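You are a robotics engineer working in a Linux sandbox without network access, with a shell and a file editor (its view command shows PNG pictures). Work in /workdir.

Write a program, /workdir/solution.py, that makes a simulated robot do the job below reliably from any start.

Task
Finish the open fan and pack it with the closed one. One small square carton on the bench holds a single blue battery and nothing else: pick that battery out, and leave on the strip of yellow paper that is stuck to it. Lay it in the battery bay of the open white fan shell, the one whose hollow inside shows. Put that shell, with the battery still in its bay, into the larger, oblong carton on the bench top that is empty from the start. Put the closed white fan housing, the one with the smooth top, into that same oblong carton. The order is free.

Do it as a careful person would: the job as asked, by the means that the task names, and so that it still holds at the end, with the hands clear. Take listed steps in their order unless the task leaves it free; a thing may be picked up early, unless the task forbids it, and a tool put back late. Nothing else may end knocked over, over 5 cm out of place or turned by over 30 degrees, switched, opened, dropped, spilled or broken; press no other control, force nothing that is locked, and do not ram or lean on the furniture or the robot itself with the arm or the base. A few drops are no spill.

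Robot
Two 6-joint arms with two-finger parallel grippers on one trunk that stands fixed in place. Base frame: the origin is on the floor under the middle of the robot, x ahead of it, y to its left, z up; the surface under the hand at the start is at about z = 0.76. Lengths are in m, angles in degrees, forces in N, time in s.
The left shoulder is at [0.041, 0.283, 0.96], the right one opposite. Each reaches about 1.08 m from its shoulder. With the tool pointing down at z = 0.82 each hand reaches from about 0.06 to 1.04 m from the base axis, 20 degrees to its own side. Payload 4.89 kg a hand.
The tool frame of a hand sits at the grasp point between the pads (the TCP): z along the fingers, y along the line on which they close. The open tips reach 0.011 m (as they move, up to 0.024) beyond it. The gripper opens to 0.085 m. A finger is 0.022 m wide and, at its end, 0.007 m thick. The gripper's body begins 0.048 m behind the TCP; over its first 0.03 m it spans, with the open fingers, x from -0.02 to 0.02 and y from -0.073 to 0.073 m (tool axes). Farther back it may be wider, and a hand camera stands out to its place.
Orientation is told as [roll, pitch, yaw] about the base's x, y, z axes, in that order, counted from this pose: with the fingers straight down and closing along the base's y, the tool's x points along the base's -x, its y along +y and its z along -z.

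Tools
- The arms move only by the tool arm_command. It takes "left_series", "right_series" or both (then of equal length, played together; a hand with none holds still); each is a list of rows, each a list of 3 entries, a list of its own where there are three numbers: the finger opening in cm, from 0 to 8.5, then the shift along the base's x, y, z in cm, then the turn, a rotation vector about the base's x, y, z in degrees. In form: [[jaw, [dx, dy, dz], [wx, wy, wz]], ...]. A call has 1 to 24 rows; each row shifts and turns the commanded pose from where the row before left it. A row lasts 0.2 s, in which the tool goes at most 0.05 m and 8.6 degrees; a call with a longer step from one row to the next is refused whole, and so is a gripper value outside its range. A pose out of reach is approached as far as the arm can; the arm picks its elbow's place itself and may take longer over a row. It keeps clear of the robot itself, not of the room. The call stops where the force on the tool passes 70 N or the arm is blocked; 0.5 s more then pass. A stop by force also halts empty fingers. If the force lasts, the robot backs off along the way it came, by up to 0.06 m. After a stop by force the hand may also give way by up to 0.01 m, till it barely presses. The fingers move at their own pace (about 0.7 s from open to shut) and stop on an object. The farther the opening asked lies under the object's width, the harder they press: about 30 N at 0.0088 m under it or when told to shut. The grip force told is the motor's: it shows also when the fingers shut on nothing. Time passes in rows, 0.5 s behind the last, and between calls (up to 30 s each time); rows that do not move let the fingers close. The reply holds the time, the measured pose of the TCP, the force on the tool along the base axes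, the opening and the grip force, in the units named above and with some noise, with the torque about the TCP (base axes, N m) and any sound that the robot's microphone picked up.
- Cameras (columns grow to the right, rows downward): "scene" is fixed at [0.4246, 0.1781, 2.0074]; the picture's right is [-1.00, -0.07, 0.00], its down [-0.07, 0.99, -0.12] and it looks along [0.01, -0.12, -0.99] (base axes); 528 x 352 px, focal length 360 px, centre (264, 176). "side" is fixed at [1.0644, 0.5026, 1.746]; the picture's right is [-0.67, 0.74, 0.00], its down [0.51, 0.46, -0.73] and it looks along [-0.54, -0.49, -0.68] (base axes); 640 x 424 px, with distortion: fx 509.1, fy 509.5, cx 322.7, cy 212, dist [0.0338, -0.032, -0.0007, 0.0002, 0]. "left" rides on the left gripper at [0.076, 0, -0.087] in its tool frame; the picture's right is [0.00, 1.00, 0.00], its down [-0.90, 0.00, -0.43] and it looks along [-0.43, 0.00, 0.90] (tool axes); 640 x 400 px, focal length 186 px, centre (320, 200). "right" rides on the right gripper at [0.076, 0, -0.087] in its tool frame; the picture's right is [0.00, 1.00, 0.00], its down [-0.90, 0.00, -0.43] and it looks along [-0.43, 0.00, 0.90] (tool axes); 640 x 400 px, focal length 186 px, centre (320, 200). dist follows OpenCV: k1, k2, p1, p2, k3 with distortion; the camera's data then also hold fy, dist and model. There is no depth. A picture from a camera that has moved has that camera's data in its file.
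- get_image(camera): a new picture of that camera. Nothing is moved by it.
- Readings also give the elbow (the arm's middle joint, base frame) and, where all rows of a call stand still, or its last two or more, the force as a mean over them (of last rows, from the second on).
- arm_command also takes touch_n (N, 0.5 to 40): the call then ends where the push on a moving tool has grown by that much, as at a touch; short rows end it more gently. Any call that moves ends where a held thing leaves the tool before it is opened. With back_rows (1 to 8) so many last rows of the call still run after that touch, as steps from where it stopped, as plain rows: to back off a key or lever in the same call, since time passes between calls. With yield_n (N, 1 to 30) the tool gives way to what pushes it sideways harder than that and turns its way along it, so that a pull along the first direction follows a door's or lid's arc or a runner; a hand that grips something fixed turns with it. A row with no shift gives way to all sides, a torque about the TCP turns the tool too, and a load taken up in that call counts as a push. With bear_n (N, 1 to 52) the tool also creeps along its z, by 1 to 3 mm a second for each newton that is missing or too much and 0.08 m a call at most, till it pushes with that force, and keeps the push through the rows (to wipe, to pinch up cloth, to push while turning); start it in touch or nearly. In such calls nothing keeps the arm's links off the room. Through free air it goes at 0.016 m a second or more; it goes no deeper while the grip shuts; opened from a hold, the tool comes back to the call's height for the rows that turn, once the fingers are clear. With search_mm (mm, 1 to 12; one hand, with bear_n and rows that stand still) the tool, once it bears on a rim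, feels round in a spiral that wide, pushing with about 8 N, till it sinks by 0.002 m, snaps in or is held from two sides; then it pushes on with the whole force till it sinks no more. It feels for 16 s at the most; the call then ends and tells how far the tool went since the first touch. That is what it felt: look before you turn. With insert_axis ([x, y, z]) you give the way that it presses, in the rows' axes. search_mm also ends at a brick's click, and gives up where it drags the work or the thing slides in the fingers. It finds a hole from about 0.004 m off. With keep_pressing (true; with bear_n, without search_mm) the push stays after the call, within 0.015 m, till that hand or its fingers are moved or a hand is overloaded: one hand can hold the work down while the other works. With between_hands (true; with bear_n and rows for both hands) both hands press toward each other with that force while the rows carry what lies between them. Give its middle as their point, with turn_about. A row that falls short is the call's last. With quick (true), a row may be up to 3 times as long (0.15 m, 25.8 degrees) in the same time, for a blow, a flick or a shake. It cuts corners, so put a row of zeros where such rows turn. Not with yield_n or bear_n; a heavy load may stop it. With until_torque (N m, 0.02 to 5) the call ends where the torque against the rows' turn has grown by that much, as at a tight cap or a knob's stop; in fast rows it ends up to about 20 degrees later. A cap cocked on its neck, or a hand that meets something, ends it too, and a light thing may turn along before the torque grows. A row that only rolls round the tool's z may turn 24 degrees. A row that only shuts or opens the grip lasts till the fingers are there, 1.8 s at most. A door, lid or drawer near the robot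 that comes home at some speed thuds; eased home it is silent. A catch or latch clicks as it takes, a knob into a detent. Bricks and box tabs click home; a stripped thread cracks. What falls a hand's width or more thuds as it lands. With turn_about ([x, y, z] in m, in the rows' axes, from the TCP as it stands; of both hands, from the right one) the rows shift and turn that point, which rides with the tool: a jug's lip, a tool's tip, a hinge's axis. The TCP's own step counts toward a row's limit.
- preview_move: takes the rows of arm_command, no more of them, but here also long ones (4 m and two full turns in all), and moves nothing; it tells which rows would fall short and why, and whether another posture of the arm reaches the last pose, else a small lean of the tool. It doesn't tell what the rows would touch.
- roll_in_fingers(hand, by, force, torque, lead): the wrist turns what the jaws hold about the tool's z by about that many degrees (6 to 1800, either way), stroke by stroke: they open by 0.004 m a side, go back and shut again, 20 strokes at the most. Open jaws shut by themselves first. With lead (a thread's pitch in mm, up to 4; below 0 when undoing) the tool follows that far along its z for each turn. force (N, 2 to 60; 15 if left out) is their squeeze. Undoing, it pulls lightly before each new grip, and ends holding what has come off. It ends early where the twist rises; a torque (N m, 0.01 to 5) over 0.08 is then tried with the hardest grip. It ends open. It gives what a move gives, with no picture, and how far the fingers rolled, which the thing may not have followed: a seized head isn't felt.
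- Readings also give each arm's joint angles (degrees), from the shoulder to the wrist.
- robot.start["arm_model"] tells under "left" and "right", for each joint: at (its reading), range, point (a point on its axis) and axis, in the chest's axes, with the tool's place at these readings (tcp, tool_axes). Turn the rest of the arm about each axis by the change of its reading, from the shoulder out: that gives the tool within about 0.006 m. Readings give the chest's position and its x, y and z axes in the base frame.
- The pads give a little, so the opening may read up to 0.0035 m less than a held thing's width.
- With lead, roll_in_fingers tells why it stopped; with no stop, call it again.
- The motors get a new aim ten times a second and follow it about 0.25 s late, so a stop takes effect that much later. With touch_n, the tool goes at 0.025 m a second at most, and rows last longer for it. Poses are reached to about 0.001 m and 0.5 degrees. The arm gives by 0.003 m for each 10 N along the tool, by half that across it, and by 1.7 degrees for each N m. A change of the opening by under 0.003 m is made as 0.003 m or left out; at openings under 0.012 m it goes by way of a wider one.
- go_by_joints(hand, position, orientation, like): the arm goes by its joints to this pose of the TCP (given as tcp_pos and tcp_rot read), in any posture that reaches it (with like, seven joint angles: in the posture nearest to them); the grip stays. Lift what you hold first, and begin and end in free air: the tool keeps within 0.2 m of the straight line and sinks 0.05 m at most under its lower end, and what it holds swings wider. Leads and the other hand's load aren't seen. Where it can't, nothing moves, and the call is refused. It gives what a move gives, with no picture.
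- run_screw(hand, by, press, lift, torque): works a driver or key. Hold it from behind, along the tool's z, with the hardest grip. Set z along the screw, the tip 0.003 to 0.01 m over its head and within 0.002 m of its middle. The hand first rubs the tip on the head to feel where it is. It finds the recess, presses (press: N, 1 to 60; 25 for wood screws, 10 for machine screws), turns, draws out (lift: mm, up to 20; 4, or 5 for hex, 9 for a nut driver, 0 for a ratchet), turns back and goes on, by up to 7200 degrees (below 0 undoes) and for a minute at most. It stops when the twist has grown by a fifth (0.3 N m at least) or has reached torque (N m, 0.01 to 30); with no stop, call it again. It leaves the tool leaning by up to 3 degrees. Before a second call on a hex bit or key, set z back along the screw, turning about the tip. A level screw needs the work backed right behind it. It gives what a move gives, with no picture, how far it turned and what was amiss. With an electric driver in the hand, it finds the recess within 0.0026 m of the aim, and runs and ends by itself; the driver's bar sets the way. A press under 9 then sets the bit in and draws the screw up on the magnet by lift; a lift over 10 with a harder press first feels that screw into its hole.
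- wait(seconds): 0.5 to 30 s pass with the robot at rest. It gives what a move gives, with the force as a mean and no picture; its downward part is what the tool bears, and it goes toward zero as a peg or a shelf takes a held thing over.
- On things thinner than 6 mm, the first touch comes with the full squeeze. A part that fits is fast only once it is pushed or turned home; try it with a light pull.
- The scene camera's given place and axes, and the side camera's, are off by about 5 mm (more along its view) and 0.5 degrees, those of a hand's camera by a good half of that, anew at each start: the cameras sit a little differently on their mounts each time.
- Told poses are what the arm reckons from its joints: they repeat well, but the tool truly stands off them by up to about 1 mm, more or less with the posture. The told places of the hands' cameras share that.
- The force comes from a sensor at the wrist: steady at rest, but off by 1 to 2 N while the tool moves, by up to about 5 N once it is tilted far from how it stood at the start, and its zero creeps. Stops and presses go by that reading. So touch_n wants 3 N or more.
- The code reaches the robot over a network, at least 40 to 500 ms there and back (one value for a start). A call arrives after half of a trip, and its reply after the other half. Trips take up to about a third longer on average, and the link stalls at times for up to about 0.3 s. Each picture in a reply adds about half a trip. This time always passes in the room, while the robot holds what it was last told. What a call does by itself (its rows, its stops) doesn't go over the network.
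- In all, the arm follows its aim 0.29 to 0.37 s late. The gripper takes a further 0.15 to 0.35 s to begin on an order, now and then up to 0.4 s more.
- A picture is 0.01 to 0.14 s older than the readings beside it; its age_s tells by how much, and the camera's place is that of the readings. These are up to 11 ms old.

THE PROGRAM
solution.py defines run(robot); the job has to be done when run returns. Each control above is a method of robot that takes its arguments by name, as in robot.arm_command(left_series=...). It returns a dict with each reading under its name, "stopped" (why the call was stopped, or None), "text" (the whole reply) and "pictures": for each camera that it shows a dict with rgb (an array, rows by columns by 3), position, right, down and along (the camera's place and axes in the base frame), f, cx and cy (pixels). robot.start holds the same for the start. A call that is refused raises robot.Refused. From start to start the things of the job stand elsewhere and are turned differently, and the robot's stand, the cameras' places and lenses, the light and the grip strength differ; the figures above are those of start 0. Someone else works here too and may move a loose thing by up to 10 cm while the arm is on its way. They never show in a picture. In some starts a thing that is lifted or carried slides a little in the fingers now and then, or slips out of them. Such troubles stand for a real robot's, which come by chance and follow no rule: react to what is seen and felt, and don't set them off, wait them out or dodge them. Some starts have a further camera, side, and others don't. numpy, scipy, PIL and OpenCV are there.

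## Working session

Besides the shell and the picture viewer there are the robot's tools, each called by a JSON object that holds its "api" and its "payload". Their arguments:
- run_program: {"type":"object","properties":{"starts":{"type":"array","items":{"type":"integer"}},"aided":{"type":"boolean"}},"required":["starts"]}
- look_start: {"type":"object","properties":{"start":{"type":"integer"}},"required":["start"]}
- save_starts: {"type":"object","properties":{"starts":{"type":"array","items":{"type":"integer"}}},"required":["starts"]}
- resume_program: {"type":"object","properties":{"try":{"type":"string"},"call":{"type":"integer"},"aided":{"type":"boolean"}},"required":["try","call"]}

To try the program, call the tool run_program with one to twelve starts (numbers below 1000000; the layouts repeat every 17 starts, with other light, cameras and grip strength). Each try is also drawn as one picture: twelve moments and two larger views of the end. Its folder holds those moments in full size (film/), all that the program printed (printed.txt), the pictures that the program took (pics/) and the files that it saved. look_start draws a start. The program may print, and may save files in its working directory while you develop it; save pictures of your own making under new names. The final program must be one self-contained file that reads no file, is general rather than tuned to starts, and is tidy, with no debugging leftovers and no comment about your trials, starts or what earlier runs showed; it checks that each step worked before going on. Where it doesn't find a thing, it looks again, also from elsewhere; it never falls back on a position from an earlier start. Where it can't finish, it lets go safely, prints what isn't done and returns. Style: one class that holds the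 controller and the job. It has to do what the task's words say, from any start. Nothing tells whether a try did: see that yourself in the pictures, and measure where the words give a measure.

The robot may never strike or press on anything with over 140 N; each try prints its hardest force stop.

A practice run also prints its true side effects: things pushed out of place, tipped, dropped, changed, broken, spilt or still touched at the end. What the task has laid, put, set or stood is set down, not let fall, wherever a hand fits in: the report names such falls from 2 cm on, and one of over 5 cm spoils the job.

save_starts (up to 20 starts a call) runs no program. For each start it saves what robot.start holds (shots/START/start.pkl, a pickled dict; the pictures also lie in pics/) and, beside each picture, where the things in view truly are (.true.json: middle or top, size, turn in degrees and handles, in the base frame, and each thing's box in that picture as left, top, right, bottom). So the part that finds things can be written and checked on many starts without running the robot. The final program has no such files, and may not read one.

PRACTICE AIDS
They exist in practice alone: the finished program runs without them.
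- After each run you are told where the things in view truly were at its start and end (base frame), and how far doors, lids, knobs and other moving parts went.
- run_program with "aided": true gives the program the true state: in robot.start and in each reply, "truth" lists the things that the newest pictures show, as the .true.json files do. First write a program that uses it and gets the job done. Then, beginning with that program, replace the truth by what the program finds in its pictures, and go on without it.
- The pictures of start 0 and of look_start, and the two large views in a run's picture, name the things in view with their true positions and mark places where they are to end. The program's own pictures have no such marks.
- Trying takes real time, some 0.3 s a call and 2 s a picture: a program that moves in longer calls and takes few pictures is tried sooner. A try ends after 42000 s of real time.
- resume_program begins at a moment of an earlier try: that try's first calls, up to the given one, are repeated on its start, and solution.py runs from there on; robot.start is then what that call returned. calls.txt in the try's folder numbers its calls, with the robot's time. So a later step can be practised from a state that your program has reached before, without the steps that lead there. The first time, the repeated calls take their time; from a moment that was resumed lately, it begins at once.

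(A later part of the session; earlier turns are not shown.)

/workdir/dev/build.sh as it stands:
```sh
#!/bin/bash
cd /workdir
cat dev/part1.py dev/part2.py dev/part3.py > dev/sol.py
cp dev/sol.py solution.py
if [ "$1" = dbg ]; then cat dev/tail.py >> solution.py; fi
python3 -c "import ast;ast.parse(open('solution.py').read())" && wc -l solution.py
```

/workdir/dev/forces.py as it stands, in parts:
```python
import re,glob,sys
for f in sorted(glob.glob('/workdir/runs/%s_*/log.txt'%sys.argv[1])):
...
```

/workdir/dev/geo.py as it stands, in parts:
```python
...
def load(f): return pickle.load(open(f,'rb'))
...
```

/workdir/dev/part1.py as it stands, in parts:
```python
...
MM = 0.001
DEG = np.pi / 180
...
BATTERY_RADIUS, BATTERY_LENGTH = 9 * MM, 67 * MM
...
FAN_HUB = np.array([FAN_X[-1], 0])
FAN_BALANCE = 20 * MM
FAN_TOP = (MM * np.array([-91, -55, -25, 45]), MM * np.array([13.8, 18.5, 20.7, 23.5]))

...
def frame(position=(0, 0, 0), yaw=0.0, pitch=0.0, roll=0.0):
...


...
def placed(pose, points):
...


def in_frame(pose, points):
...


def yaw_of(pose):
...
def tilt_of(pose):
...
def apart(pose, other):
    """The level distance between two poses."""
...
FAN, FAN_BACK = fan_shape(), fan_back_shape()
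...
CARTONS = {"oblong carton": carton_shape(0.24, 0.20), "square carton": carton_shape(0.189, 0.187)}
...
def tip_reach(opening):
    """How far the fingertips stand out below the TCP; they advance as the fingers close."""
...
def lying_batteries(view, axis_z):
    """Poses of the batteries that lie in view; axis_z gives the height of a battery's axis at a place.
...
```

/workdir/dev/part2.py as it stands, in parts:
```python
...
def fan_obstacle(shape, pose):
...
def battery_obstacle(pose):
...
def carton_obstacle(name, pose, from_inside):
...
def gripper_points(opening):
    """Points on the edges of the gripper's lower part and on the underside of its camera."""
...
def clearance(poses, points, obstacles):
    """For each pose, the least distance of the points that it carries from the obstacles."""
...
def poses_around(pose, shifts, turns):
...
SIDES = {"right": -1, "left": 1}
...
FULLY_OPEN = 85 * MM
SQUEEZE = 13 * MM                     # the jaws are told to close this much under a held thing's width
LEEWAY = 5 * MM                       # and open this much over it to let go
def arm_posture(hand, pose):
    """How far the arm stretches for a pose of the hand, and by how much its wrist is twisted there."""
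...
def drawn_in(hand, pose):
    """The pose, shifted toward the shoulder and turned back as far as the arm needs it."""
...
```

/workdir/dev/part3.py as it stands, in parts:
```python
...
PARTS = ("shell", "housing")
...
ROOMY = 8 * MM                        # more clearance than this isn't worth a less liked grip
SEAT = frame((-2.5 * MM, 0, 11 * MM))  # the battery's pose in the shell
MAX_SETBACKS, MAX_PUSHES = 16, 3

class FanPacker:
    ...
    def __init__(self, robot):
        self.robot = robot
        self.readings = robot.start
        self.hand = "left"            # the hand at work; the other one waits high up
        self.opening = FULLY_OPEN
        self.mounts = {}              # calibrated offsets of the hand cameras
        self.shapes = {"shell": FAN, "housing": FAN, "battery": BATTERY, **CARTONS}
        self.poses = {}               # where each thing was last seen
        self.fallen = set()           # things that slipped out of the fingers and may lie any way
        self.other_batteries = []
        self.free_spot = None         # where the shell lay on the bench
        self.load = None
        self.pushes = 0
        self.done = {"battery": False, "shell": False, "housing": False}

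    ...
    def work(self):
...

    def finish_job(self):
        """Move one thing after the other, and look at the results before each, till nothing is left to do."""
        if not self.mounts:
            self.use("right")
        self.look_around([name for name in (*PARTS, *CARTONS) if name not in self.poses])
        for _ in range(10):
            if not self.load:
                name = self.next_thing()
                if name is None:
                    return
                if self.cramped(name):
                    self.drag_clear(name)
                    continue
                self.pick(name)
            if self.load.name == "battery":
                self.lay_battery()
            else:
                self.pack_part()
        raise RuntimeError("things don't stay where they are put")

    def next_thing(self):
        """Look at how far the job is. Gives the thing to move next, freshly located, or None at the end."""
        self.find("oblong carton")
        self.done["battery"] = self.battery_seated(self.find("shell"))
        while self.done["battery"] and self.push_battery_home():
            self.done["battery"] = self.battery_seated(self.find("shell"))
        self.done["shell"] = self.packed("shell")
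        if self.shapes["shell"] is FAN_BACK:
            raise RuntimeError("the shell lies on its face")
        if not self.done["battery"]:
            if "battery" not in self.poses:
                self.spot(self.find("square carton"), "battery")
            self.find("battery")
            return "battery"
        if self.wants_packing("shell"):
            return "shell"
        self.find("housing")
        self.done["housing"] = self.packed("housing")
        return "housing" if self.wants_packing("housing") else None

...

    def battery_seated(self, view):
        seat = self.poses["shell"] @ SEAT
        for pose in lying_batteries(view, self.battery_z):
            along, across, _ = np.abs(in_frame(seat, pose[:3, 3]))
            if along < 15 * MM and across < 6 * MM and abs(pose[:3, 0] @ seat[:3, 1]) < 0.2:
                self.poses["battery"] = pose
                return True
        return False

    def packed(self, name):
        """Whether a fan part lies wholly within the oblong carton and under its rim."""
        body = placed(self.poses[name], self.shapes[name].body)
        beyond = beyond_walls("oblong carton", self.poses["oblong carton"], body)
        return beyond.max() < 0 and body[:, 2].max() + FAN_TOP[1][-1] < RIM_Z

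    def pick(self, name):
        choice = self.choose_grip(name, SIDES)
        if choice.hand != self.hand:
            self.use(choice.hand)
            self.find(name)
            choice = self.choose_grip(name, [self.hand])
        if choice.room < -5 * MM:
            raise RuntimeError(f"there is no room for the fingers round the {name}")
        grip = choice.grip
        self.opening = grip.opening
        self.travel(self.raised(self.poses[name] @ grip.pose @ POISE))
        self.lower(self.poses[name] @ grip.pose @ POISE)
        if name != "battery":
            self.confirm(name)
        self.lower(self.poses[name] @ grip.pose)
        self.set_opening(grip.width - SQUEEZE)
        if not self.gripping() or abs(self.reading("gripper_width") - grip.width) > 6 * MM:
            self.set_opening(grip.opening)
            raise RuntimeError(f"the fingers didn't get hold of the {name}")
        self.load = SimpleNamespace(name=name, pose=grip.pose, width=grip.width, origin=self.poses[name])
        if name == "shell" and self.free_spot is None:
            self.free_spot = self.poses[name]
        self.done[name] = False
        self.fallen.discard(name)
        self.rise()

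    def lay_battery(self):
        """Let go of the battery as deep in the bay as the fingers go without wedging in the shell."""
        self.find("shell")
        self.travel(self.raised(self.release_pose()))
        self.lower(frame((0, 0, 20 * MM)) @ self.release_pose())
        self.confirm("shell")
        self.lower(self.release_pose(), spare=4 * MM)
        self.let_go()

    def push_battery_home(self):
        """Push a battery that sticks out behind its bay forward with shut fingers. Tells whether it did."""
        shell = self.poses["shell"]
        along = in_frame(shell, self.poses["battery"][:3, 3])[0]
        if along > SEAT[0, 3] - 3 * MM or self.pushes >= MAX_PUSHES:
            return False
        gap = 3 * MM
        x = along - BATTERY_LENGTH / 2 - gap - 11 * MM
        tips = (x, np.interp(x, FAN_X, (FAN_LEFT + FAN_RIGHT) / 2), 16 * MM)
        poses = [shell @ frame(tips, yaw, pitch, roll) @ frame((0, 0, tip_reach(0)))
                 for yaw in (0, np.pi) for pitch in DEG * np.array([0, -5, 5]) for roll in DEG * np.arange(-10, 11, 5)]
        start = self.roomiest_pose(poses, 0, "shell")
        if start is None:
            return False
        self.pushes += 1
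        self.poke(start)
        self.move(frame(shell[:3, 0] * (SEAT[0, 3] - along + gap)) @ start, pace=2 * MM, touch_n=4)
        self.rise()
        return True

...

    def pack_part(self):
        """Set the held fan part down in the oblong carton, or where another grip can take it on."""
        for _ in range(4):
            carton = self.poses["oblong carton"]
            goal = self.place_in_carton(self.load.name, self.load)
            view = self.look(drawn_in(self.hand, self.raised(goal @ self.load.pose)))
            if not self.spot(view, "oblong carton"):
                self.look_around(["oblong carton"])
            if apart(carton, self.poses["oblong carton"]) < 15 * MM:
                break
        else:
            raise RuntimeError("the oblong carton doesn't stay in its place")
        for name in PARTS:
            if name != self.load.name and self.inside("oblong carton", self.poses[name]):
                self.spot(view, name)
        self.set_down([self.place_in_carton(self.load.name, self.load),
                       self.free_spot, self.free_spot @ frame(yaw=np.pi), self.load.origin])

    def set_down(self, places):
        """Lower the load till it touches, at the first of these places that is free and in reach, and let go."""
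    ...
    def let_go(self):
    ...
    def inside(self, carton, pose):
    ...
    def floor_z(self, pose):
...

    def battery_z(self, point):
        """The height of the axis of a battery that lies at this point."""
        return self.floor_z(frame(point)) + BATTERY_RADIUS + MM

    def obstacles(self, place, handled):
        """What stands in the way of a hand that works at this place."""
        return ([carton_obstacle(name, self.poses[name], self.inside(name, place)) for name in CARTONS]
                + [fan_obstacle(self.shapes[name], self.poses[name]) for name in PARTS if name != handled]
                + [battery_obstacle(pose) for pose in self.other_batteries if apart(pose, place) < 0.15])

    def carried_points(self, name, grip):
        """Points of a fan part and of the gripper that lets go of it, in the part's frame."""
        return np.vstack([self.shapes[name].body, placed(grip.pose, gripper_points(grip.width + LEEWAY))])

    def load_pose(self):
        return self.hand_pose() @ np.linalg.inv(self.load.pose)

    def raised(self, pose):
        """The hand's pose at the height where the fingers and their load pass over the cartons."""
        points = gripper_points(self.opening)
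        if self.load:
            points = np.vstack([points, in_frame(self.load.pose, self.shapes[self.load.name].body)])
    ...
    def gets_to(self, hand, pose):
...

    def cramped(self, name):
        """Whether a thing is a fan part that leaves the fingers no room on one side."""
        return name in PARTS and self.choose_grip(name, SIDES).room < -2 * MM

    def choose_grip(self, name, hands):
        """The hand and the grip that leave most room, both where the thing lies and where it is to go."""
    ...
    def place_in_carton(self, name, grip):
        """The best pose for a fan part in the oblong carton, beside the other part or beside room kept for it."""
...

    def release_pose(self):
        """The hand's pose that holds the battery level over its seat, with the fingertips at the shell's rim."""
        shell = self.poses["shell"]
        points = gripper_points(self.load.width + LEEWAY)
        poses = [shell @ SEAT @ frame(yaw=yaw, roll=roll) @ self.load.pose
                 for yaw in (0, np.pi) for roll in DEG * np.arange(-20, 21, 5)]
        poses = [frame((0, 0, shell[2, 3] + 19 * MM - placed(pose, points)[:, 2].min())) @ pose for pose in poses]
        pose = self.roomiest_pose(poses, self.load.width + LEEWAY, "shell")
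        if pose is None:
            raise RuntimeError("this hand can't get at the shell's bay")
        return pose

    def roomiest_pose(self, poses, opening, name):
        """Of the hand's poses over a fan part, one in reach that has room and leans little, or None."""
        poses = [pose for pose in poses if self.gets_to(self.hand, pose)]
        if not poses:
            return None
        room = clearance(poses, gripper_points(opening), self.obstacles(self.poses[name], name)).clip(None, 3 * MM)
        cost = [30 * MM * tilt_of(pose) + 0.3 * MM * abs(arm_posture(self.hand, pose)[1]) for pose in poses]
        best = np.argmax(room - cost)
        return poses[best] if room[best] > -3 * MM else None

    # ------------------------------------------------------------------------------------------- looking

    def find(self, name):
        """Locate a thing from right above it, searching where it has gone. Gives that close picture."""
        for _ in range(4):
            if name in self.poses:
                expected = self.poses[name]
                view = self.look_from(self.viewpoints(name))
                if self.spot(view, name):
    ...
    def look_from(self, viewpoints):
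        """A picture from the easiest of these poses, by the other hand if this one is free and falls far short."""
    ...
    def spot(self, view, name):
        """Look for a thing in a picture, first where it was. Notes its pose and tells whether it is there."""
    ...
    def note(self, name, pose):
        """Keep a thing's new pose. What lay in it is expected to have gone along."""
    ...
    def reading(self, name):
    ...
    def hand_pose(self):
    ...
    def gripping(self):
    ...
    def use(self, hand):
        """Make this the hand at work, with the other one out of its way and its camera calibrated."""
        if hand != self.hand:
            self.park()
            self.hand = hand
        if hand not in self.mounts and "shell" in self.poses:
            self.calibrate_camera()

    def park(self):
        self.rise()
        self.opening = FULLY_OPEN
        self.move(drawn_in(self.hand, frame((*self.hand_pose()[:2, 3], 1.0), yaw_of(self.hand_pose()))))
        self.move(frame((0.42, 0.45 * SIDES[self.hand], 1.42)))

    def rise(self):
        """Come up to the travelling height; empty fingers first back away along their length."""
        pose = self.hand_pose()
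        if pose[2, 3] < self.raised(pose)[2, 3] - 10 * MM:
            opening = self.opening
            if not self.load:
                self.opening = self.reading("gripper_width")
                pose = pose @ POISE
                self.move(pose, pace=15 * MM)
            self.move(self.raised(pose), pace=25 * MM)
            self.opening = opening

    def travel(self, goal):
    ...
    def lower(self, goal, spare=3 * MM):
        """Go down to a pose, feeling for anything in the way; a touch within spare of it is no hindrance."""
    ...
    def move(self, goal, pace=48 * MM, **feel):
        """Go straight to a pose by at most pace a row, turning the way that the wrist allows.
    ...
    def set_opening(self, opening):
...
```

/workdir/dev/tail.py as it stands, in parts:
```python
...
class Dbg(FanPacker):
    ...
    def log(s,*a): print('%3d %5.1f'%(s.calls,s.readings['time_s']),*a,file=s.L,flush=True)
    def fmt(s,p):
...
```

{"api": "run_program", "payload": {"starts": [6,8,14,15,107,11], "aided": true}}

```text
start 6: the program ran to its end; ended at 287 s after 115 calls; force stops 0; side effects: none; picture: runs/015_start6/film.png
truly, at the start (base frame, m): taped coiled-lead battery middle [0.401, -0.24, 0.774], turned 0.0 degrees; battery bay top [0.42, -0.01, 0.762], turned 0.0 degrees; fan shell middle [0.427, -0.016, 0.773], turned 0.0 degrees; torn carton middle [0.523, 0.377, 0.797], turned 86.0 degrees; closed fan housing middle [0.772, -0.137, 0.771], turned 92.0 degrees; battery lead middle [0.589, -0.269, 0.763]; battery middle [0.585, -0.12, 0.769], turned -96.0 degrees; small carton middle [0.385, -0.205, 0.798], turned -88.0 degrees; battery lead middle [0.584, -0.537, 0.762]; release sheet middle [0.44, -0.503,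 0.76], its own corners [[0.392, -0.4, 0.76], [0.351, -0.575, 0.761], [0.488, -0.606, 0.762], [0.528, -0.431, 0.76]], 100% lying open; fan wheel middle [0.497, -0.01, 0.772], turned to 0.0 degrees (shut 0.0, open 360.0); battery middle [0.491, -0.543, 0.769], turned -5.0 degrees; battery middle [0.494, -0.572, 0.769], turned 6.0 degrees; fan wheel middle [0.764, -0.068, 0.77], turned to 0.1 degrees (shut 0.0, open 360.0); battery lead middle [0.545, -0.633, 0.762]
truly, at the end (base frame, m): taped coiled-lead battery middle [0.565, 0.387, 0.776], turned -64.0 degrees; battery bay top [0.562, 0.386, 0.766], turned -64.0 degrees; fan shell middle [0.56, 0.377, 0.777], turned -64.0 degrees; torn carton middle [0.523, 0.377, 0.797], turned 86.0 degrees; closed fan housing middle [0.486, 0.379, 0.777], turned 117.0 degrees
truly, parts that move: fan wheel turns from 0 (shut) to 360 (open) degrees: 0 at the start, 0 to 0 on the way, 0 at the end; fan wheel turns from 0 (shut) to 360 (open) degrees: 0.1 at the start, 0.1 to 0.1 on the way, 0.1 at the end; fan wheel turns from 0 (shut) to 360 (open) degrees: 0 at the start, 0 to 1.1 on the way, 0.1 at the end; fan wheel turns from 0 (shut) to 360 (open) degrees: 0 at the start, 0 to 0 on the way, 0 at the end; fan wheel turns from 0 (shut) to 360 (open) degrees: 0 at the start, 0 to 0 on the way, 0 at the end; fan wheel turns from 0 (shut) to 360 (open) degrees: 1.1 at the start, 1.1 to 1.1 on the way, 1.1 at the end; fan wheel turns from 0 (shut) to 360 (open) degrees: 0.1 at the start, 0.1 to 0.1 on the way, 0.1 at the end; fan wheel turns from 0 (shut) to 360 (open) degrees: 0.1 at the start, 0.1 to 0.1 on the way, 0.1 at the end
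Setback: the housing isn't where it was.
Done: the fan is finished and packed.

start 8: the program ran to its end; ended at 192 s after 85 calls; force stops 0; side effects: none; picture: runs/015_start8/film.png
truly, at the start (base frame, m): taped coiled-lead battery middle [0.402, -0.24, 0.774], turned 0.0 degrees; battery bay top [0.421, -0.01, 0.762], turned 0.0 degrees; fan shell middle [0.428, -0.016, 0.773], turned 0.0 degrees; torn carton middle [0.398, 0.179, 0.797], turned 178.0 degrees; closed fan housing middle [0.814, -0.51, 0.772], turned 29.0 degrees; fan wheel middle [0.497, -0.01, 0.772], turned to 0.0 degrees (shut 0.0, open 360.0); battery middle [0.491, -0.543, 0.769], turned -5.0 degrees; battery middle [0.494, -0.572, 0.769], turned 6.0 degrees; battery lead middle [0.584, -0.537, 0.762]; release sheet middle [0.44, -0.503, 0.76], its own corners [[0.392, -0.4, 0.76], [0.352, -0.575, 0.761], [0.488, -0.606, 0.762], [0.528, -0.431, 0.76]], 100% lying open; battery lead middle [0.546, -0.633, 0.762]; battery middle [0.585, -0.12, 0.769], turned -96.0 degrees; battery lead middle [0.589, -0.269, 0.763]
truly, at the end (base frame, m): taped coiled-lead battery middle [0.386, 0.22, 0.776], turned 29.0 degrees; battery bay top [0.386, 0.217, 0.766], turned 28.0 degrees; fan shell middle [0.395, 0.216, 0.777], turned 28.0 degrees; torn carton middle [0.398, 0.179, 0.797], turned 178.0 degrees; closed fan housing middle [0.391, 0.14, 0.777], turned -151.0 degrees
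truly, parts that move: fan wheel turns from 0 (shut) to 360 (open) degrees: 0 at the start, -0.9 to 0.3 on the way, -0.9 at the end; fan wheel turns from 0 (shut) to 360 (open) degrees: 0.1 at the start, 0.1 to 0.1 on the way, 0.1 at the end; fan wheel turns from 0 (shut) to 360 (open) degrees: 0 at the start, 0 to 0 on the way, 0 at the end; fan wheel turns from 0 (shut) to 360 (open) degrees: -1.5 at the start, -1.5 to -1.5 on the way, -1.5 at the end; fan wheel turns from 0 (shut) to 360 (open) degrees: -1.5 at the start, -1.5 to -1.5 on the way, -1.5 at the end; fan wheel turns from 0 (shut) to 360 (open) degrees: -2 at the start, -2 to -2 on the way, -2 at the end; fan wheel turns from 0 (shut) to 360 (open) degrees: -2 at the start, -2 to -2 on the way, -2 at the end
Done: the fan is finished and packed.

start 14: the program ran to its end; ended at 165 s after 81 calls; force stops 0; side effects: none; picture: runs/015_start14/film.png
truly, at the start (base frame, m): taped coiled-lead battery middle [0.402, -0.29, 0.774], turned 0.0 degrees; battery bay top [0.421, -0.06, 0.762], turned 0.0 degrees; fan shell middle [0.428, -0.066, 0.773], turned 0.0 degrees; torn carton middle [0.445, 0.172, 0.797], turned -30.0 degrees; closed fan housing middle [0.701, -0.513, 0.772], turned -76.0 degrees; battery lead middle [0.584, -0.587, 0.762]; battery middle [0.491, -0.593, 0.769], turned -5.0 degrees; battery middle [0.494, -0.622, 0.769], turned 6.0 degrees; release sheet middle [0.44, -0.553, 0.76], its own corners [[0.392, -0.45, 0.76], [0.352, -0.625, 0.761], [0.488, -0.656, 0.762], [0.528, -0.481, 0.76]], 100% lying open; fan wheel middle [0.497, -0.06, 0.772], turned to 0.0 degrees (shut 0.0, open 360.0); fan wheel middle [0.723, -0.579, 0.771], turned to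 0.0 degrees (shut 0.0, open 360.0); battery lead middle [0.589, -0.319, 0.763]; battery lead middle [0.546, -0.683, 0.762]; battery middle [0.585, -0.17, 0.769], turned -96.0 degrees; small carton middle [0.385, -0.255, 0.798], turned -88.0 degrees; release sheet middle [0.393, -0.712, 0.76], its own corners [[0.358, -0.597, 0.76], [0.299, -0.788, 0.76], [0.428, -0.827, 0.76], [0.487, -0.636, 0.76]], 100% lying open
truly, at the end (base frame, m): taped coiled-lead battery middle [0.454, 0.21, 0.776], turned -1.0 degrees; battery bay top [0.455, 0.211, 0.766], turned 0.0 degrees; fan shell middle [0.462, 0.206, 0.777], turned 0.0 degrees; torn carton middle [0.445, 0.172, 0.797], turned -30.0 degrees; closed fan housing middle [0.427, 0.139, 0.777], turned 179.0 degrees
truly, parts that move: fan wheel turns from 0 (shut) to 360 (open) degrees: 0 at the start, 0 to 0 on the way, 0 at the end; fan wheel turns from 0 (shut) to 360 (open) degrees: 0 at the start, 0 to 0 on the way, 0 at the end; fan wheel turns from 0 (shut) to 360 (open) degrees: 0 at the start, -0.1 to 0 on the way, -0 at the end; fan wheel turns from 0 (shut) to 360 (open) degrees: -0.1 at the start, -0.1 to -0.1 on the way, -0.1 at the end; fan wheel turns from 0 (shut) to 360 (open) degrees: 0.9 at the start, 0.9 to 0.9 on the way, 0.9 at the end; fan wheel turns from 0 (shut) to 360 (open) degrees: 0 at the start, 0 to 0 on the way, 0 at the end; fan wheel turns from 0 (shut) to 360 (open) degrees: 0 at the start, 0 to 0 on the way, 0 at the end; fan wheel turns from 0 (shut) to 360 (open) degrees: 0 at the start, 0 to 0 on the way, 0 at the end
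Done: the fan is finished and packed.

start 15: the program ran to its end; ended at 244 s after 114 calls; force stops 0; side effects: none; picture: runs/015_start15/film.png
truly, at the start (base frame, m): taped coiled-lead battery middle [0.401, -0.24, 0.774], turned 0.0 degrees; battery bay top [0.42, -0.01, 0.762], turned 0.0 degrees; fan shell middle [0.427, -0.016, 0.773], turned 0.0 degrees; torn carton middle [0.356, 0.34, 0.797], turned -73.0 degrees; closed fan housing middle [0.828, -0.209, 0.771], turned -66.0 degrees; small carton middle [0.385, -0.205, 0.798], turned -88.0 degrees; battery lead middle [0.589, -0.269, 0.763]; battery middle [0.585, -0.12, 0.769], turned -96.0 degrees; fan wheel middle [0.497, -0.01, 0.772], turned to 0.0 degrees (shut 0.0, open 360.0)
truly, at the end (base frame, m): taped coiled-lead battery middle [0.387, 0.362, 0.775], turned -43.0 degrees; battery bay top [0.39, 0.362, 0.766], turned -43.0 degrees; fan shell middle [0.391, 0.353, 0.777], turned -43.0 degrees; torn carton middle [0.356, 0.34, 0.797], turned -73.0 degrees; closed fan housing middle [0.323, 0.325, 0.777], turned 138.0 degrees
truly, parts that move: fan wheel turns from 0 (shut) to 360 (open) degrees: 0 at the start, -2.2 to 0.1 on the way, 0.1 at the end; fan wheel turns from 0 (shut) to 360 (open) degrees: 0 at the start, 0 to 0 on the way, 0 at the end; fan wheel turns from 0 (shut) to 360 (open) degrees: 0 at the start, 0 to 0 on the way, 0 at the end; fan wheel turns from 0 (shut) to 360 (open) degrees: -1.3 at the start, -1.3 to -1.3 on the way, -1.3 at the end; fan wheel turns from 0 (shut) to 360 (open) degrees: 0 at the start, 0 to 0 on the way, 0 at the end; fan wheel turns from 0 (shut) to 360 (open) degrees: -0.8 at the start, -0.8 to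 -0.8 on the way, -0.8 at the end; fan wheel turns from 0 (shut) to 360 (open) degrees: -1.7 at the start, -1.7 to -1.7 on the way, -1.7 at the end; fan wheel turns from 0 (shut) to 360 (open) degrees: -1.7 at the start, -1.7 to -1.7 on the way, -1.7 at the end
Setback: the shell slipped out of the fingers.
Setback: the housing isn't where it was.
Done: the fan is finished and packed.

start 107: the program ran to its end; ended at 265 s after 127 calls; force stops 0; side effects: none; picture: runs/015_start107/film.png
truly, at the start (base frame, m): taped coiled-lead battery middle [0.451, -0.29, 0.774], turned 0.0 degrees; battery bay top [0.47, -0.06, 0.762], turned 0.0 degrees; fan shell middle [0.477, -0.066, 0.773], turned 0.0 degrees; torn carton middle [0.423, 0.126, 0.797], turned -109.0 degrees; closed fan housing middle [0.855, -0.554, 0.772], turned -4.0 degrees; fan wheel middle [0.547, -0.06, 0.772], turned to 0.0 degrees (shut 0.0, open 360.0); battery middle [0.635, -0.17, 0.769], turned -96.0 degrees; small carton middle [0.435, -0.255, 0.798], turned -88.0 degrees; battery lead middle [0.639, -0.319, 0.763]; release sheet middle [0.49, -0.553, 0.76], its own corners [[0.442, -0.45, 0.76], [0.401, -0.625, 0.761], [0.538, -0.656, 0.762], [0.578, -0.481, 0.76]], 100% lying open; battery middle [0.541, -0.593, 0.769], turned -5.0 degrees; battery middle [0.544, -0.622, 0.769], turned 6.0 degrees; battery lead middle [0.634, -0.587, 0.762]
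truly, at the end (base frame, m): taped coiled-lead battery middle [0.463, 0.124, 0.776], turned -80.0 degrees; battery bay top [0.463, 0.124, 0.766], turned -79.0 degrees; fan shell middle [0.459, 0.116, 0.777], turned -79.0 degrees; torn carton middle [0.423, 0.126, 0.797], turned -109.0 degrees; closed fan housing middle [0.387, 0.134, 0.777], turned 101.0 degrees
truly, parts that move: fan wheel turns from 0 (shut) to 360 (open) degrees: 0 at the start, -0.4 to 1.5 on the way, 1.1 at the end; fan wheel turns from 0 (shut) to 360 (open) degrees: 1 at the start, 1 to 1 on the way, 1 at the end; fan wheel turns from 0 (shut) to 360 (open) degrees: 0.7 at the start, 0.7 to 0.7 on the way, 0.7 at the end; fan wheel turns from 0 (shut) to 360 (open) degrees: 1 at the start, 1 to 1 on the way, 1 at the end; fan wheel turns from 0 (shut) to 360 (open) degrees: 1 at the start, 1 to 1 on the way, 1 at the end; fan wheel turns from 0 (shut) to 360 (open) degrees: 1 at the start, 1 to 1 on the way, 1 at the end; fan wheel turns from 0 (shut) to 360 (open) degrees: 1 at the start, 1 to 1 on the way, 1 at the end; fan wheel turns from 0 (shut) to 360 (open) degrees: 1 at the start, 1 to 1 on the way, 1 at the end
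Setback: the housing slipped out of the fingers.
Setback: the housing slipped out of the fingers.
Setback: the housing slipped out of the fingers.
Done: the fan is finished and packed.

start 11: the program ran to its end; ended at 184 s after 85 calls; force stops 0; side effects: none; picture: runs/015_start11/film.png
truly, at the start (base frame, m): taped coiled-lead battery middle [0.401, -0.29, 0.774], turned 0.0 degrees; battery bay top [0.42, -0.06, 0.762], turned 0.0 degrees; fan shell middle [0.427, -0.066, 0.773], turned 0.0 degrees; torn carton middle [0.355, 0.202, 0.797], turned 44.0 degrees; closed fan housing middle [0.806, -0.461, 0.771], turned 110.0 degrees; fan wheel middle [0.497, -0.06, 0.772], turned to 0.0 degrees (shut 0.0, open 360.0); battery middle [0.585, -0.17, 0.769], turned -96.0 degrees; fan wheel middle [0.777, -0.397, 0.77], turned to -0.0 degrees (shut 0.0, open 360.0); battery lead middle [0.584, -0.587, 0.762]; battery lead middle [0.589, -0.319, 0.763]; battery middle [0.491, -0.593, 0.769], turned -5.0 degrees; battery middle [0.494, -0.622, 0.769], turned 6.0 degrees; release sheet middle [0.44, -0.553, 0.76], its own corners [[0.392, -0.45, 0.76], [0.351, -0.625, 0.761], [0.488, -0.656, 0.762], [0.528, -0.481, 0.76]], 100% lying open; battery lead middle [0.545, -0.683, 0.762]; small carton middle [0.385, -0.255, 0.798], turned -88.0 degrees
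truly, at the end (base frame, m): taped coiled-lead battery middle [0.32, 0.219, 0.776], turned 74.0 degrees; battery bay top [0.321, 0.221, 0.766], turned 74.0 degrees; fan shell middle [0.328, 0.226, 0.777], turned 74.0 degrees; torn carton middle [0.355, 0.202, 0.797], turned 44.0 degrees; closed fan housing middle [0.381, 0.169, 0.777], turned -106.0 degrees
truly, parts that move: fan wheel turns from 0 (shut) to 360 (open) degrees: 0 at the start, 0 to 0 on the way, 0 at the end; fan wheel turns from 0 (shut) to 360 (open) degrees: -0 at the start, -0 to -0 on the way, -0 at the end; fan wheel turns from 0 (shut) to 360 (open) degrees: -0 at the start, -0.6 to -0 on the way, -0.5 at the end; fan wheel turns from 0 (shut) to 360 (open) degrees: -0.9 at the start, -0.9 to -0.9 on the way, -0.9 at the end; fan wheel turns from 0 (shut) to 360 (open) degrees: -0.6 at the start, -0.6 to -0.6 on the way, -0.6 at the end; fan wheel turns from 0 (shut) to 360 (open) degrees: -0.9 at the start, -0.9 to -0.9 on the way, -0.9 at the end; fan wheel turns from 0 (shut) to 360 (open) degrees: -0.9 at the start, -0.9 to -0.9 on the way, -0.9 at the end; fan wheel turns from 0 (shut) to 360 (open) degrees: -0.9 at the start, -0.9 to -0.9 on the way, -0.9 at the end
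Done: the fan is finished and packed.
```

```bash
cd /workdir && python3 dev/forces.py 015; grep -h "seated True" runs/015_start6/log.txt | cut -c12-50 | paste -s
```

```text
015_start107 b36 s36 h36! h36! h36! h36~
015_start11 b41 s41 h41
015_start14 b40 s40 h40
015_start15 b22 s22! PUSHED s23 h23
015_start6 b37 s37~ PUSHED h37
015_start8 b40 s40 h40~
  seated True [-1.6 3.6 10.0 | 0.0 0.0 	  seated True [-8.5 3.3 10.0 | 0.0 0.0 	  seated True [-0.7 3.0 10.0 | 0.0 0.0 	  seated True [-0.9 3.0 10.0 | 0.0 0.0 	  seated True [-0.9 3.0 10.0 | 0.0 0.0 
```

```bash
cd /workdir/dev && cp part3.py part3_v015.py && cp part1.py part1_v015.py && cp part2.py part2_v015.py && python3 - <<'E'
def sub(a,b):
    global s
    assert s.count(a)==1,(s.count(a),a)
    s=s.replace(a,b)
s=open('part1.py').read()
sub('FAN_BALANCE = 20 * MM\n','FAN_MIDDLE = np.array([20 * MM, 0, FAN_TOP[1][-1]])     # the point of its top over its centre of mass\n')
a=s.index('FAN_MIDDLE = '); b=s.index('\n',a)+1; line=s[a:b]; s=s[:a]+s[b:]
a=s.index('\n',s.index('FAN_TOP = '))+1; s=s[:a]+line+s[a:]
open('part1.py','w').write(s)

s=open('part3.py').read()
sub('''            if self.load.name == "battery":
                self.lay_battery()
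            else:
''','''            if self.load.name == "battery":
                self.lay_battery()
            elif self.load.name == "shell" and not self.done["battery"]:
                self.right_shell()
            else:
''')
sub('''        while self.done["battery"] and self.push_battery_home():
''','''        while self.done["battery"] and self.centre_battery():
''')
sub('''        if self.shapes["shell"] is FAN_BACK:
            raise RuntimeError("the shell lies on its face")
        if not self.done["battery"]:
''','''        if not self.done["battery"]:
            if self.shapes["shell"] is FAN_BACK or tilt_of(self.poses["shell"]) > 6 * DEG:
                return "shell"
''')
old=s[s.index('    def battery_seated('):s.index('    def packed(')]
sub(old,'''    def battery_seated(self, view):
        """Whether the picture shows a battery between the ribs of the shell's bay."""
        seat = self.poses["shell"] @ SEAT
        for pose in lying_batteries(view, lambda point: seat[2, 3]):
            ends = in_frame(seat, placed(pose, np.outer([-1, 1], [BATTERY_LENGTH / 2, 0, 0])))
            if self.shapes["shell"] is FAN and abs(ends[:, 0].mean()) < 18 * MM and np.abs(ends[:, 1]).max() < 6.5 * MM:
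                self.poses["battery"] = pose
                return True
        return False

''')
old=s[s.index('''        self.lower(self.poses[name] @ grip.pose)
'''):s.index('    def lay_battery(')]
sub(old,'''        askew = name == "battery" and self.on_shell(self.poses[name][:3, 3])
        self.lower(self.poses[name] @ grip.pose, spare=15 * MM if askew else 3 * MM)
        self.take_hold(name, grip)
        if name == "shell" and self.free_spot is None:
            self.free_spot = self.poses[name]
        self.done[name] = False
        self.fallen.discard(name)
        self.rise()

    def take_hold(self, name, grip):
        self.set_opening(grip.width - SQUEEZE)
        if not self.gripping() or abs(self.reading("gripper_width") - grip.width) > 6 * MM:
            self.set_opening(grip.opening)
            raise RuntimeError(f"the fingers didn't get hold of the {name}")
        self.load = SimpleNamespace(name=name, pose=grip.pose, width=grip.width, origin=self.poses[name])

''')
old=s[s.index('    def push_battery_home('):s.index('    def pack_part(')]
sub(old,'''    def centre_battery(self):
        """Slide a battery that sticks out of its bay at one end back into it. Tells whether that was tried."""
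        seat, battery = self.poses["shell"] @ SEAT, self.poses["battery"]
        along = in_frame(seat, battery[:3, 3])[0]
        if abs(along) < 4 * MM or self.centrings == MAX_CENTRINGS:
            return False
        self.centrings += 1
        self.slide("shell", placed(seat, (along, 0, BATTERY_RADIUS)), -along * seat[:3, 0], push=3)
        return True

    def drag_clear(self, name):
        """Draw a thing away from what it lies against, to where the fingers have room round it."""
        pose = self.poses[name]
        shifts = np.array([frame(yaw=yaw)[:3, 0] * way for way in MM * np.array([15, 30, 45, 60])
                           for yaw in DEG * np.arange(0, 360, 15)])
        room = clearance([frame(shift) @ pose for shift in shifts],
                         self.carried_points(name, self.shapes[name].grips[0]), self.obstacles(pose, name))
        shift = shifts[np.argmax(room.clip(None, 2 * ROOMY) - 0.05 * np.linalg.norm(shifts, axis=1))]
        top = pose[:3, 3] + (0, 0, BATTERY_RADIUS) if name == "battery" else placed(pose, FAN_MIDDLE)
        self.slide(name, top, shift, push=6)
        self.note(name, frame(shift) @ pose)

    def slide(self, name, top, shift, push):
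        """Press the shut fingertips with push (N) on a point of a thing and take it along by a shift."""
        poses = [frame(top, yaw_of(self.poses[name]) + turn, pitch, roll) @ frame((0, 0, tip_reach(0)))
                 for turn in DEG * np.arange(0, 360, 90) for pitch in DEG * np.array([0, -10, 10])
                 for roll in DEG * np.array([0, -10, 10])]
        start = self.roomiest_pose(poses, 0, name)
        self.set_opening(0)
        self.travel(self.raised(start))
        self.lower(frame((0, 0, 12 * MM)) @ start)
        self.move(frame((0, 0, -6 * MM)) @ start, pace=1.5 * MM, touch_n=3)
        self.move(frame(shift) @ self.hand_pose(), pace=max(2 * MM, np.linalg.norm(shift) / 12), bear_n=push)
        self.rise()

    def right_shell(self):
        """Lay the held shell, which had fallen, flat and face up on the bench to take its battery again."""
        if self.shapes["shell"] is FAN_BACK:
            self.turn_over()
        self.spot(self.look_from([frame((*self.free_spot[:2, 3], 1.0), yaw) for yaw in (0, np.pi)]), "battery")
        self.set_down(self.places_on_bench())

    def turn_over(self):
        """Pass the shell, which is held by its back, to the other hand, which takes its face from underneath."""
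        giver, given = self.hand, self.load
        taker = "left" if giver == "right" else "right"
        side = SIDES[taker]
        upright = frame(HANDOVER, arm_posture(taker, frame(HANDOVER))[2] + side * 90 * DEG)
        upturned = upright @ frame(roll=-side * 145 * DEG)
        self.look(upturned @ frame(roll=np.pi))
        face = self.load_pose() @ frame((0, 0, FAN_TOP[1][-1]), roll=np.pi)
        grip = min((grip for grip in FAN.grips if abs(grip.pose[0, 3] - given.pose[0, 3]) > 32 * MM),
                   key=lambda grip: grip.cost - 0.05 * np.sum((face @ grip.pose * upturned)[:3, :3]))
        aside = frame((0.2, 0.3 * side, -0.08))
        way = [aside @ upright, aside @ upturned, face @ grip.pose @ frame((0, 0, 0.08))]

        self.hand, self.opening, self.load = taker, grip.opening, None
        try:
            for pose in way:
                self.move(pose)
            self.move(face @ grip.pose, pace=10 * MM, touch_n=6)
            self.take_hold("shell", grip)
        except RuntimeError:
            for pose in way[::-1]:
                self.move(pose)
            self.park()
            self.hand, self.opening, self.load = giver, given.width - SQUEEZE, given
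            raise
        taken, self.shapes["shell"] = self.load, FAN
        self.hand, self.load = giver, None
        self.set_opening(FULLY_OPEN)
        self.move(self.hand_pose() @ frame((0, 0, 0.06)), pace=15 * MM)
        self.park()
        self.hand, self.opening, self.load = taker, taken.width - SQUEEZE, taken
        for pose in way[1::-1]:
            self.move(pose, pace=35 * MM)

''')
sub('''        self.set_down([self.place_in_carton(self.load.name, self.load),
                       self.free_spot, self.free_spot @ frame(yaw=np.pi), self.load.origin])
''','''        self.set_down([self.place_in_carton(self.load.name, self.load), *self.places_on_bench()])
''')
sub('''    def battery_z(self, point):
        """The height of the axis of a battery that lies at this point."""
        return self.floor_z(frame(point)) + BATTERY_RADIUS + MM
''','''    def on_shell(self, point):
        shell = self.poses["shell"]
        return fan_obstacle(self.shapes["shell"], shell)(np.array([(*point[:2], shell[2, 3])]))[0] < 0

    def battery_z(self, point):
        """The height of the axis of a battery that lies at this point, other than in the bay."""
        return self.floor_z(frame(point)) + BATTERY_RADIUS + (10 * MM if self.on_shell(point) else MM)
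''')
old=s[s.index('    def obstacles('):s.index('    def carried_points(')]
sub(old,'''    def obstacles(self, place, handled):
        """What stands in the way of a hand that works on a thing at this place."""
        batteries = list(self.other_batteries)
        if handled == "battery":
            parts = [name for name in PARTS if name != "shell" or not self.on_shell(place[:3, 3])]
        else:
            parts = [name for name in PARTS if name != handled]
            if "battery" in self.poses and not (self.done["battery"] or self.holds("battery")):
                batteries.append(self.poses["battery"])
        return ([carton_obstacle(name, self.poses[name], self.inside(name, place)) for name in CARTONS]
                + [fan_obstacle(self.shapes[name], self.poses[name]) for name in parts]
                + [battery_obstacle(pose) for pose in batteries if apart(pose, place) < 0.25])

    def holds(self, name):
        return self.load is not None and self.load.name == name

''')
sub('"""Points of a fan part and of the gripper that lets go of it, in the part\'s frame."""','"""Points of a thing and of the gripper that lets go of it, in the thing\'s frame."""')
sub('''    def cramped(self, name):
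        """Whether a thing is a fan part that leaves the fingers no room on one side."""
        return name in PARTS and self.choose_grip(name, SIDES).room < -2 * MM

''','')
sub('if self.cramped(name):','if self.choose_grip(name, SIDES).room < -2 * MM:')
sub('''    def release_pose(self):''','''    def places_on_bench(self):
        """Poses for the held fan part round the spot where the shell first lay, the roomiest first."""
        poses = poses_around(self.free_spot, MM * np.arange(-60, 61, 30), DEG * np.arange(0, 360, 45))
        room = clearance(poses, self.carried_points(self.load.name, self.load),
                         self.obstacles(self.free_spot, self.load.name)).clip(None, 3 * ROOMY)
        return poses[np.argsort([0.05 * apart(pose, self.free_spot) for pose in poses] - room)]

    def release_pose(self):''')
old=s[s.index('        pose = self.roomiest_pose(poses, self.load.width'):s.index('    # ------------------------------------------------------------------------------------------- looking')]
sub(old,'''        return self.roomiest_pose(poses, self.load.width + LEEWAY, "shell")

    def roomiest_pose(self, poses, opening, name):
        """Of the hand's poses over a thing, one in reach that has room and leans little."""
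        room = clearance(poses, gripper_points(opening), self.obstacles(self.poses[name], name)).clip(None, 3 * MM)
        choices = [(space - 10 * MM * tilt_of(pose) - 0.3 * MM * abs(arm_posture(self.hand, pose)[1]), pose)
                   for space, pose in zip(room, poses) if space > -3 * MM and self.gets_to(self.hand, pose)]
        if not choices:
            raise RuntimeError(f"the {self.hand} hand can't get at the {name}")
        return max(choices, key=lambda choice: choice[0])[1]

''')
sub('10 * MM * tilt_of(pose)','30 * MM * tilt_of(pose)')
sub('self.pushes = 0','self.centrings = 0')
sub('MAX_SETBACKS, MAX_PUSHES = 16, 3','HANDOVER = (0.42, 0, 1.30)            # where one hand passes a thing to the other\nMAX_SETBACKS, MAX_CENTRINGS = 16, 4')
sub('if hand not in self.mounts and "shell" in self.poses:','if hand not in self.mounts and "shell" in self.poses and "shell" not in self.fallen:')
sub('''        self.move(drawn_in(self.hand, frame((*self.hand_pose()[:2, 3], 1.0), yaw_of(self.hand_pose()))))
''','''        pose = self.hand_pose()
        if pose[2, 3] < 1.0:
            self.move(drawn_in(self.hand, frame((*pose[:2, 3], 1.0), yaw_of(pose))))
''')
open('part3.py','w').write(s)

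s=open('tail.py').read()
old=s[s.index('    def push_battery_home('):s.index('    def finish_job(')]
sub(old,'''    def slide(s,name,top,shift,push):
        s.log('SLIDE',name,(top*1000).round(1),(shift*1000).round(1)); super().slide(name,top,shift,push); s.log('PUSHED' if push<5 else 'slid',s.fmt(s.hand_pose()))
    def turn_over(s):
        s.log('FLIP'); super().turn_over(); s.log('flipped',s.reading('joint angles'))
    def take_hold(s,n,g):
        s.log('HOLD',n,s.fmt(g.pose),s.reading('joint angles'),'others',[(p[:2,3]*1000).round().tolist() for p in s.other_batteries]); super().take_hold(n,g)
''')
open('tail.py','w').write(s)
open('fault2.py','w').write('''
# ---- dev fault injection: shell put on its face / battery released off its seat
class Fault2(Dbg):
    def __init__(s,robot):
        super().__init__(robot); s.k=int(robot.start['pictures']['scene']['rgb'].sum()); s.todo=list(pick_faults(s))
    def next_thing(s):
        n=super().next_thing()
        if s.todo and s.todo[0]=='face':
            s.todo.pop(0); s.pick('shell'); s.turn_over(); s.shapes['shell']=FAN_BACK; s.load.pose=s.load.pose@frame((0,0,0)); s.log('DROP face')
            s.look(frame((*s.free_spot[:2,3],1.0))); s.set_down(s.places_on_bench()); s.fallen.add('shell'); return super().next_thing()
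        return n
    def lay_battery(s):
        global SEAT
        if s.todo and s.todo[0]!='face':
            x,y,a=s.todo.pop(0); old=SEAT; SEAT=SEAT@frame((x*MM,y*MM,0),a*DEG); s.log('DROP battery off',x,y,a)
            s.find('shell'); p=frame((0,0,(7 if y or a else 0)*MM))@s.release_pose(); SEAT=old
            s.travel(s.raised(p)); s.lower(p,spare=.02); s.let_go(); return
        super().lay_battery()
def run(robot):
    t=time.time(); d=Fault2(robot); d.work(); d.log('END real %.0f'%(time.time()-t),*d.done.values())
''')
E
./build.sh dbg; cat fault2.py >> ../solution.py; cat >> ../solution.py <<'E'
def pick_faults(s):
    look=s.robot.start['truth']; c=[t for t in look if t['name']=='torn carton'][0]['yaw']
    return {114:['face'],-173:[(7,0,0)],142:[(0,9,20)],72:[(-9,0,0)]}[round(c)]
E
```

```text
1265 solution.py
```

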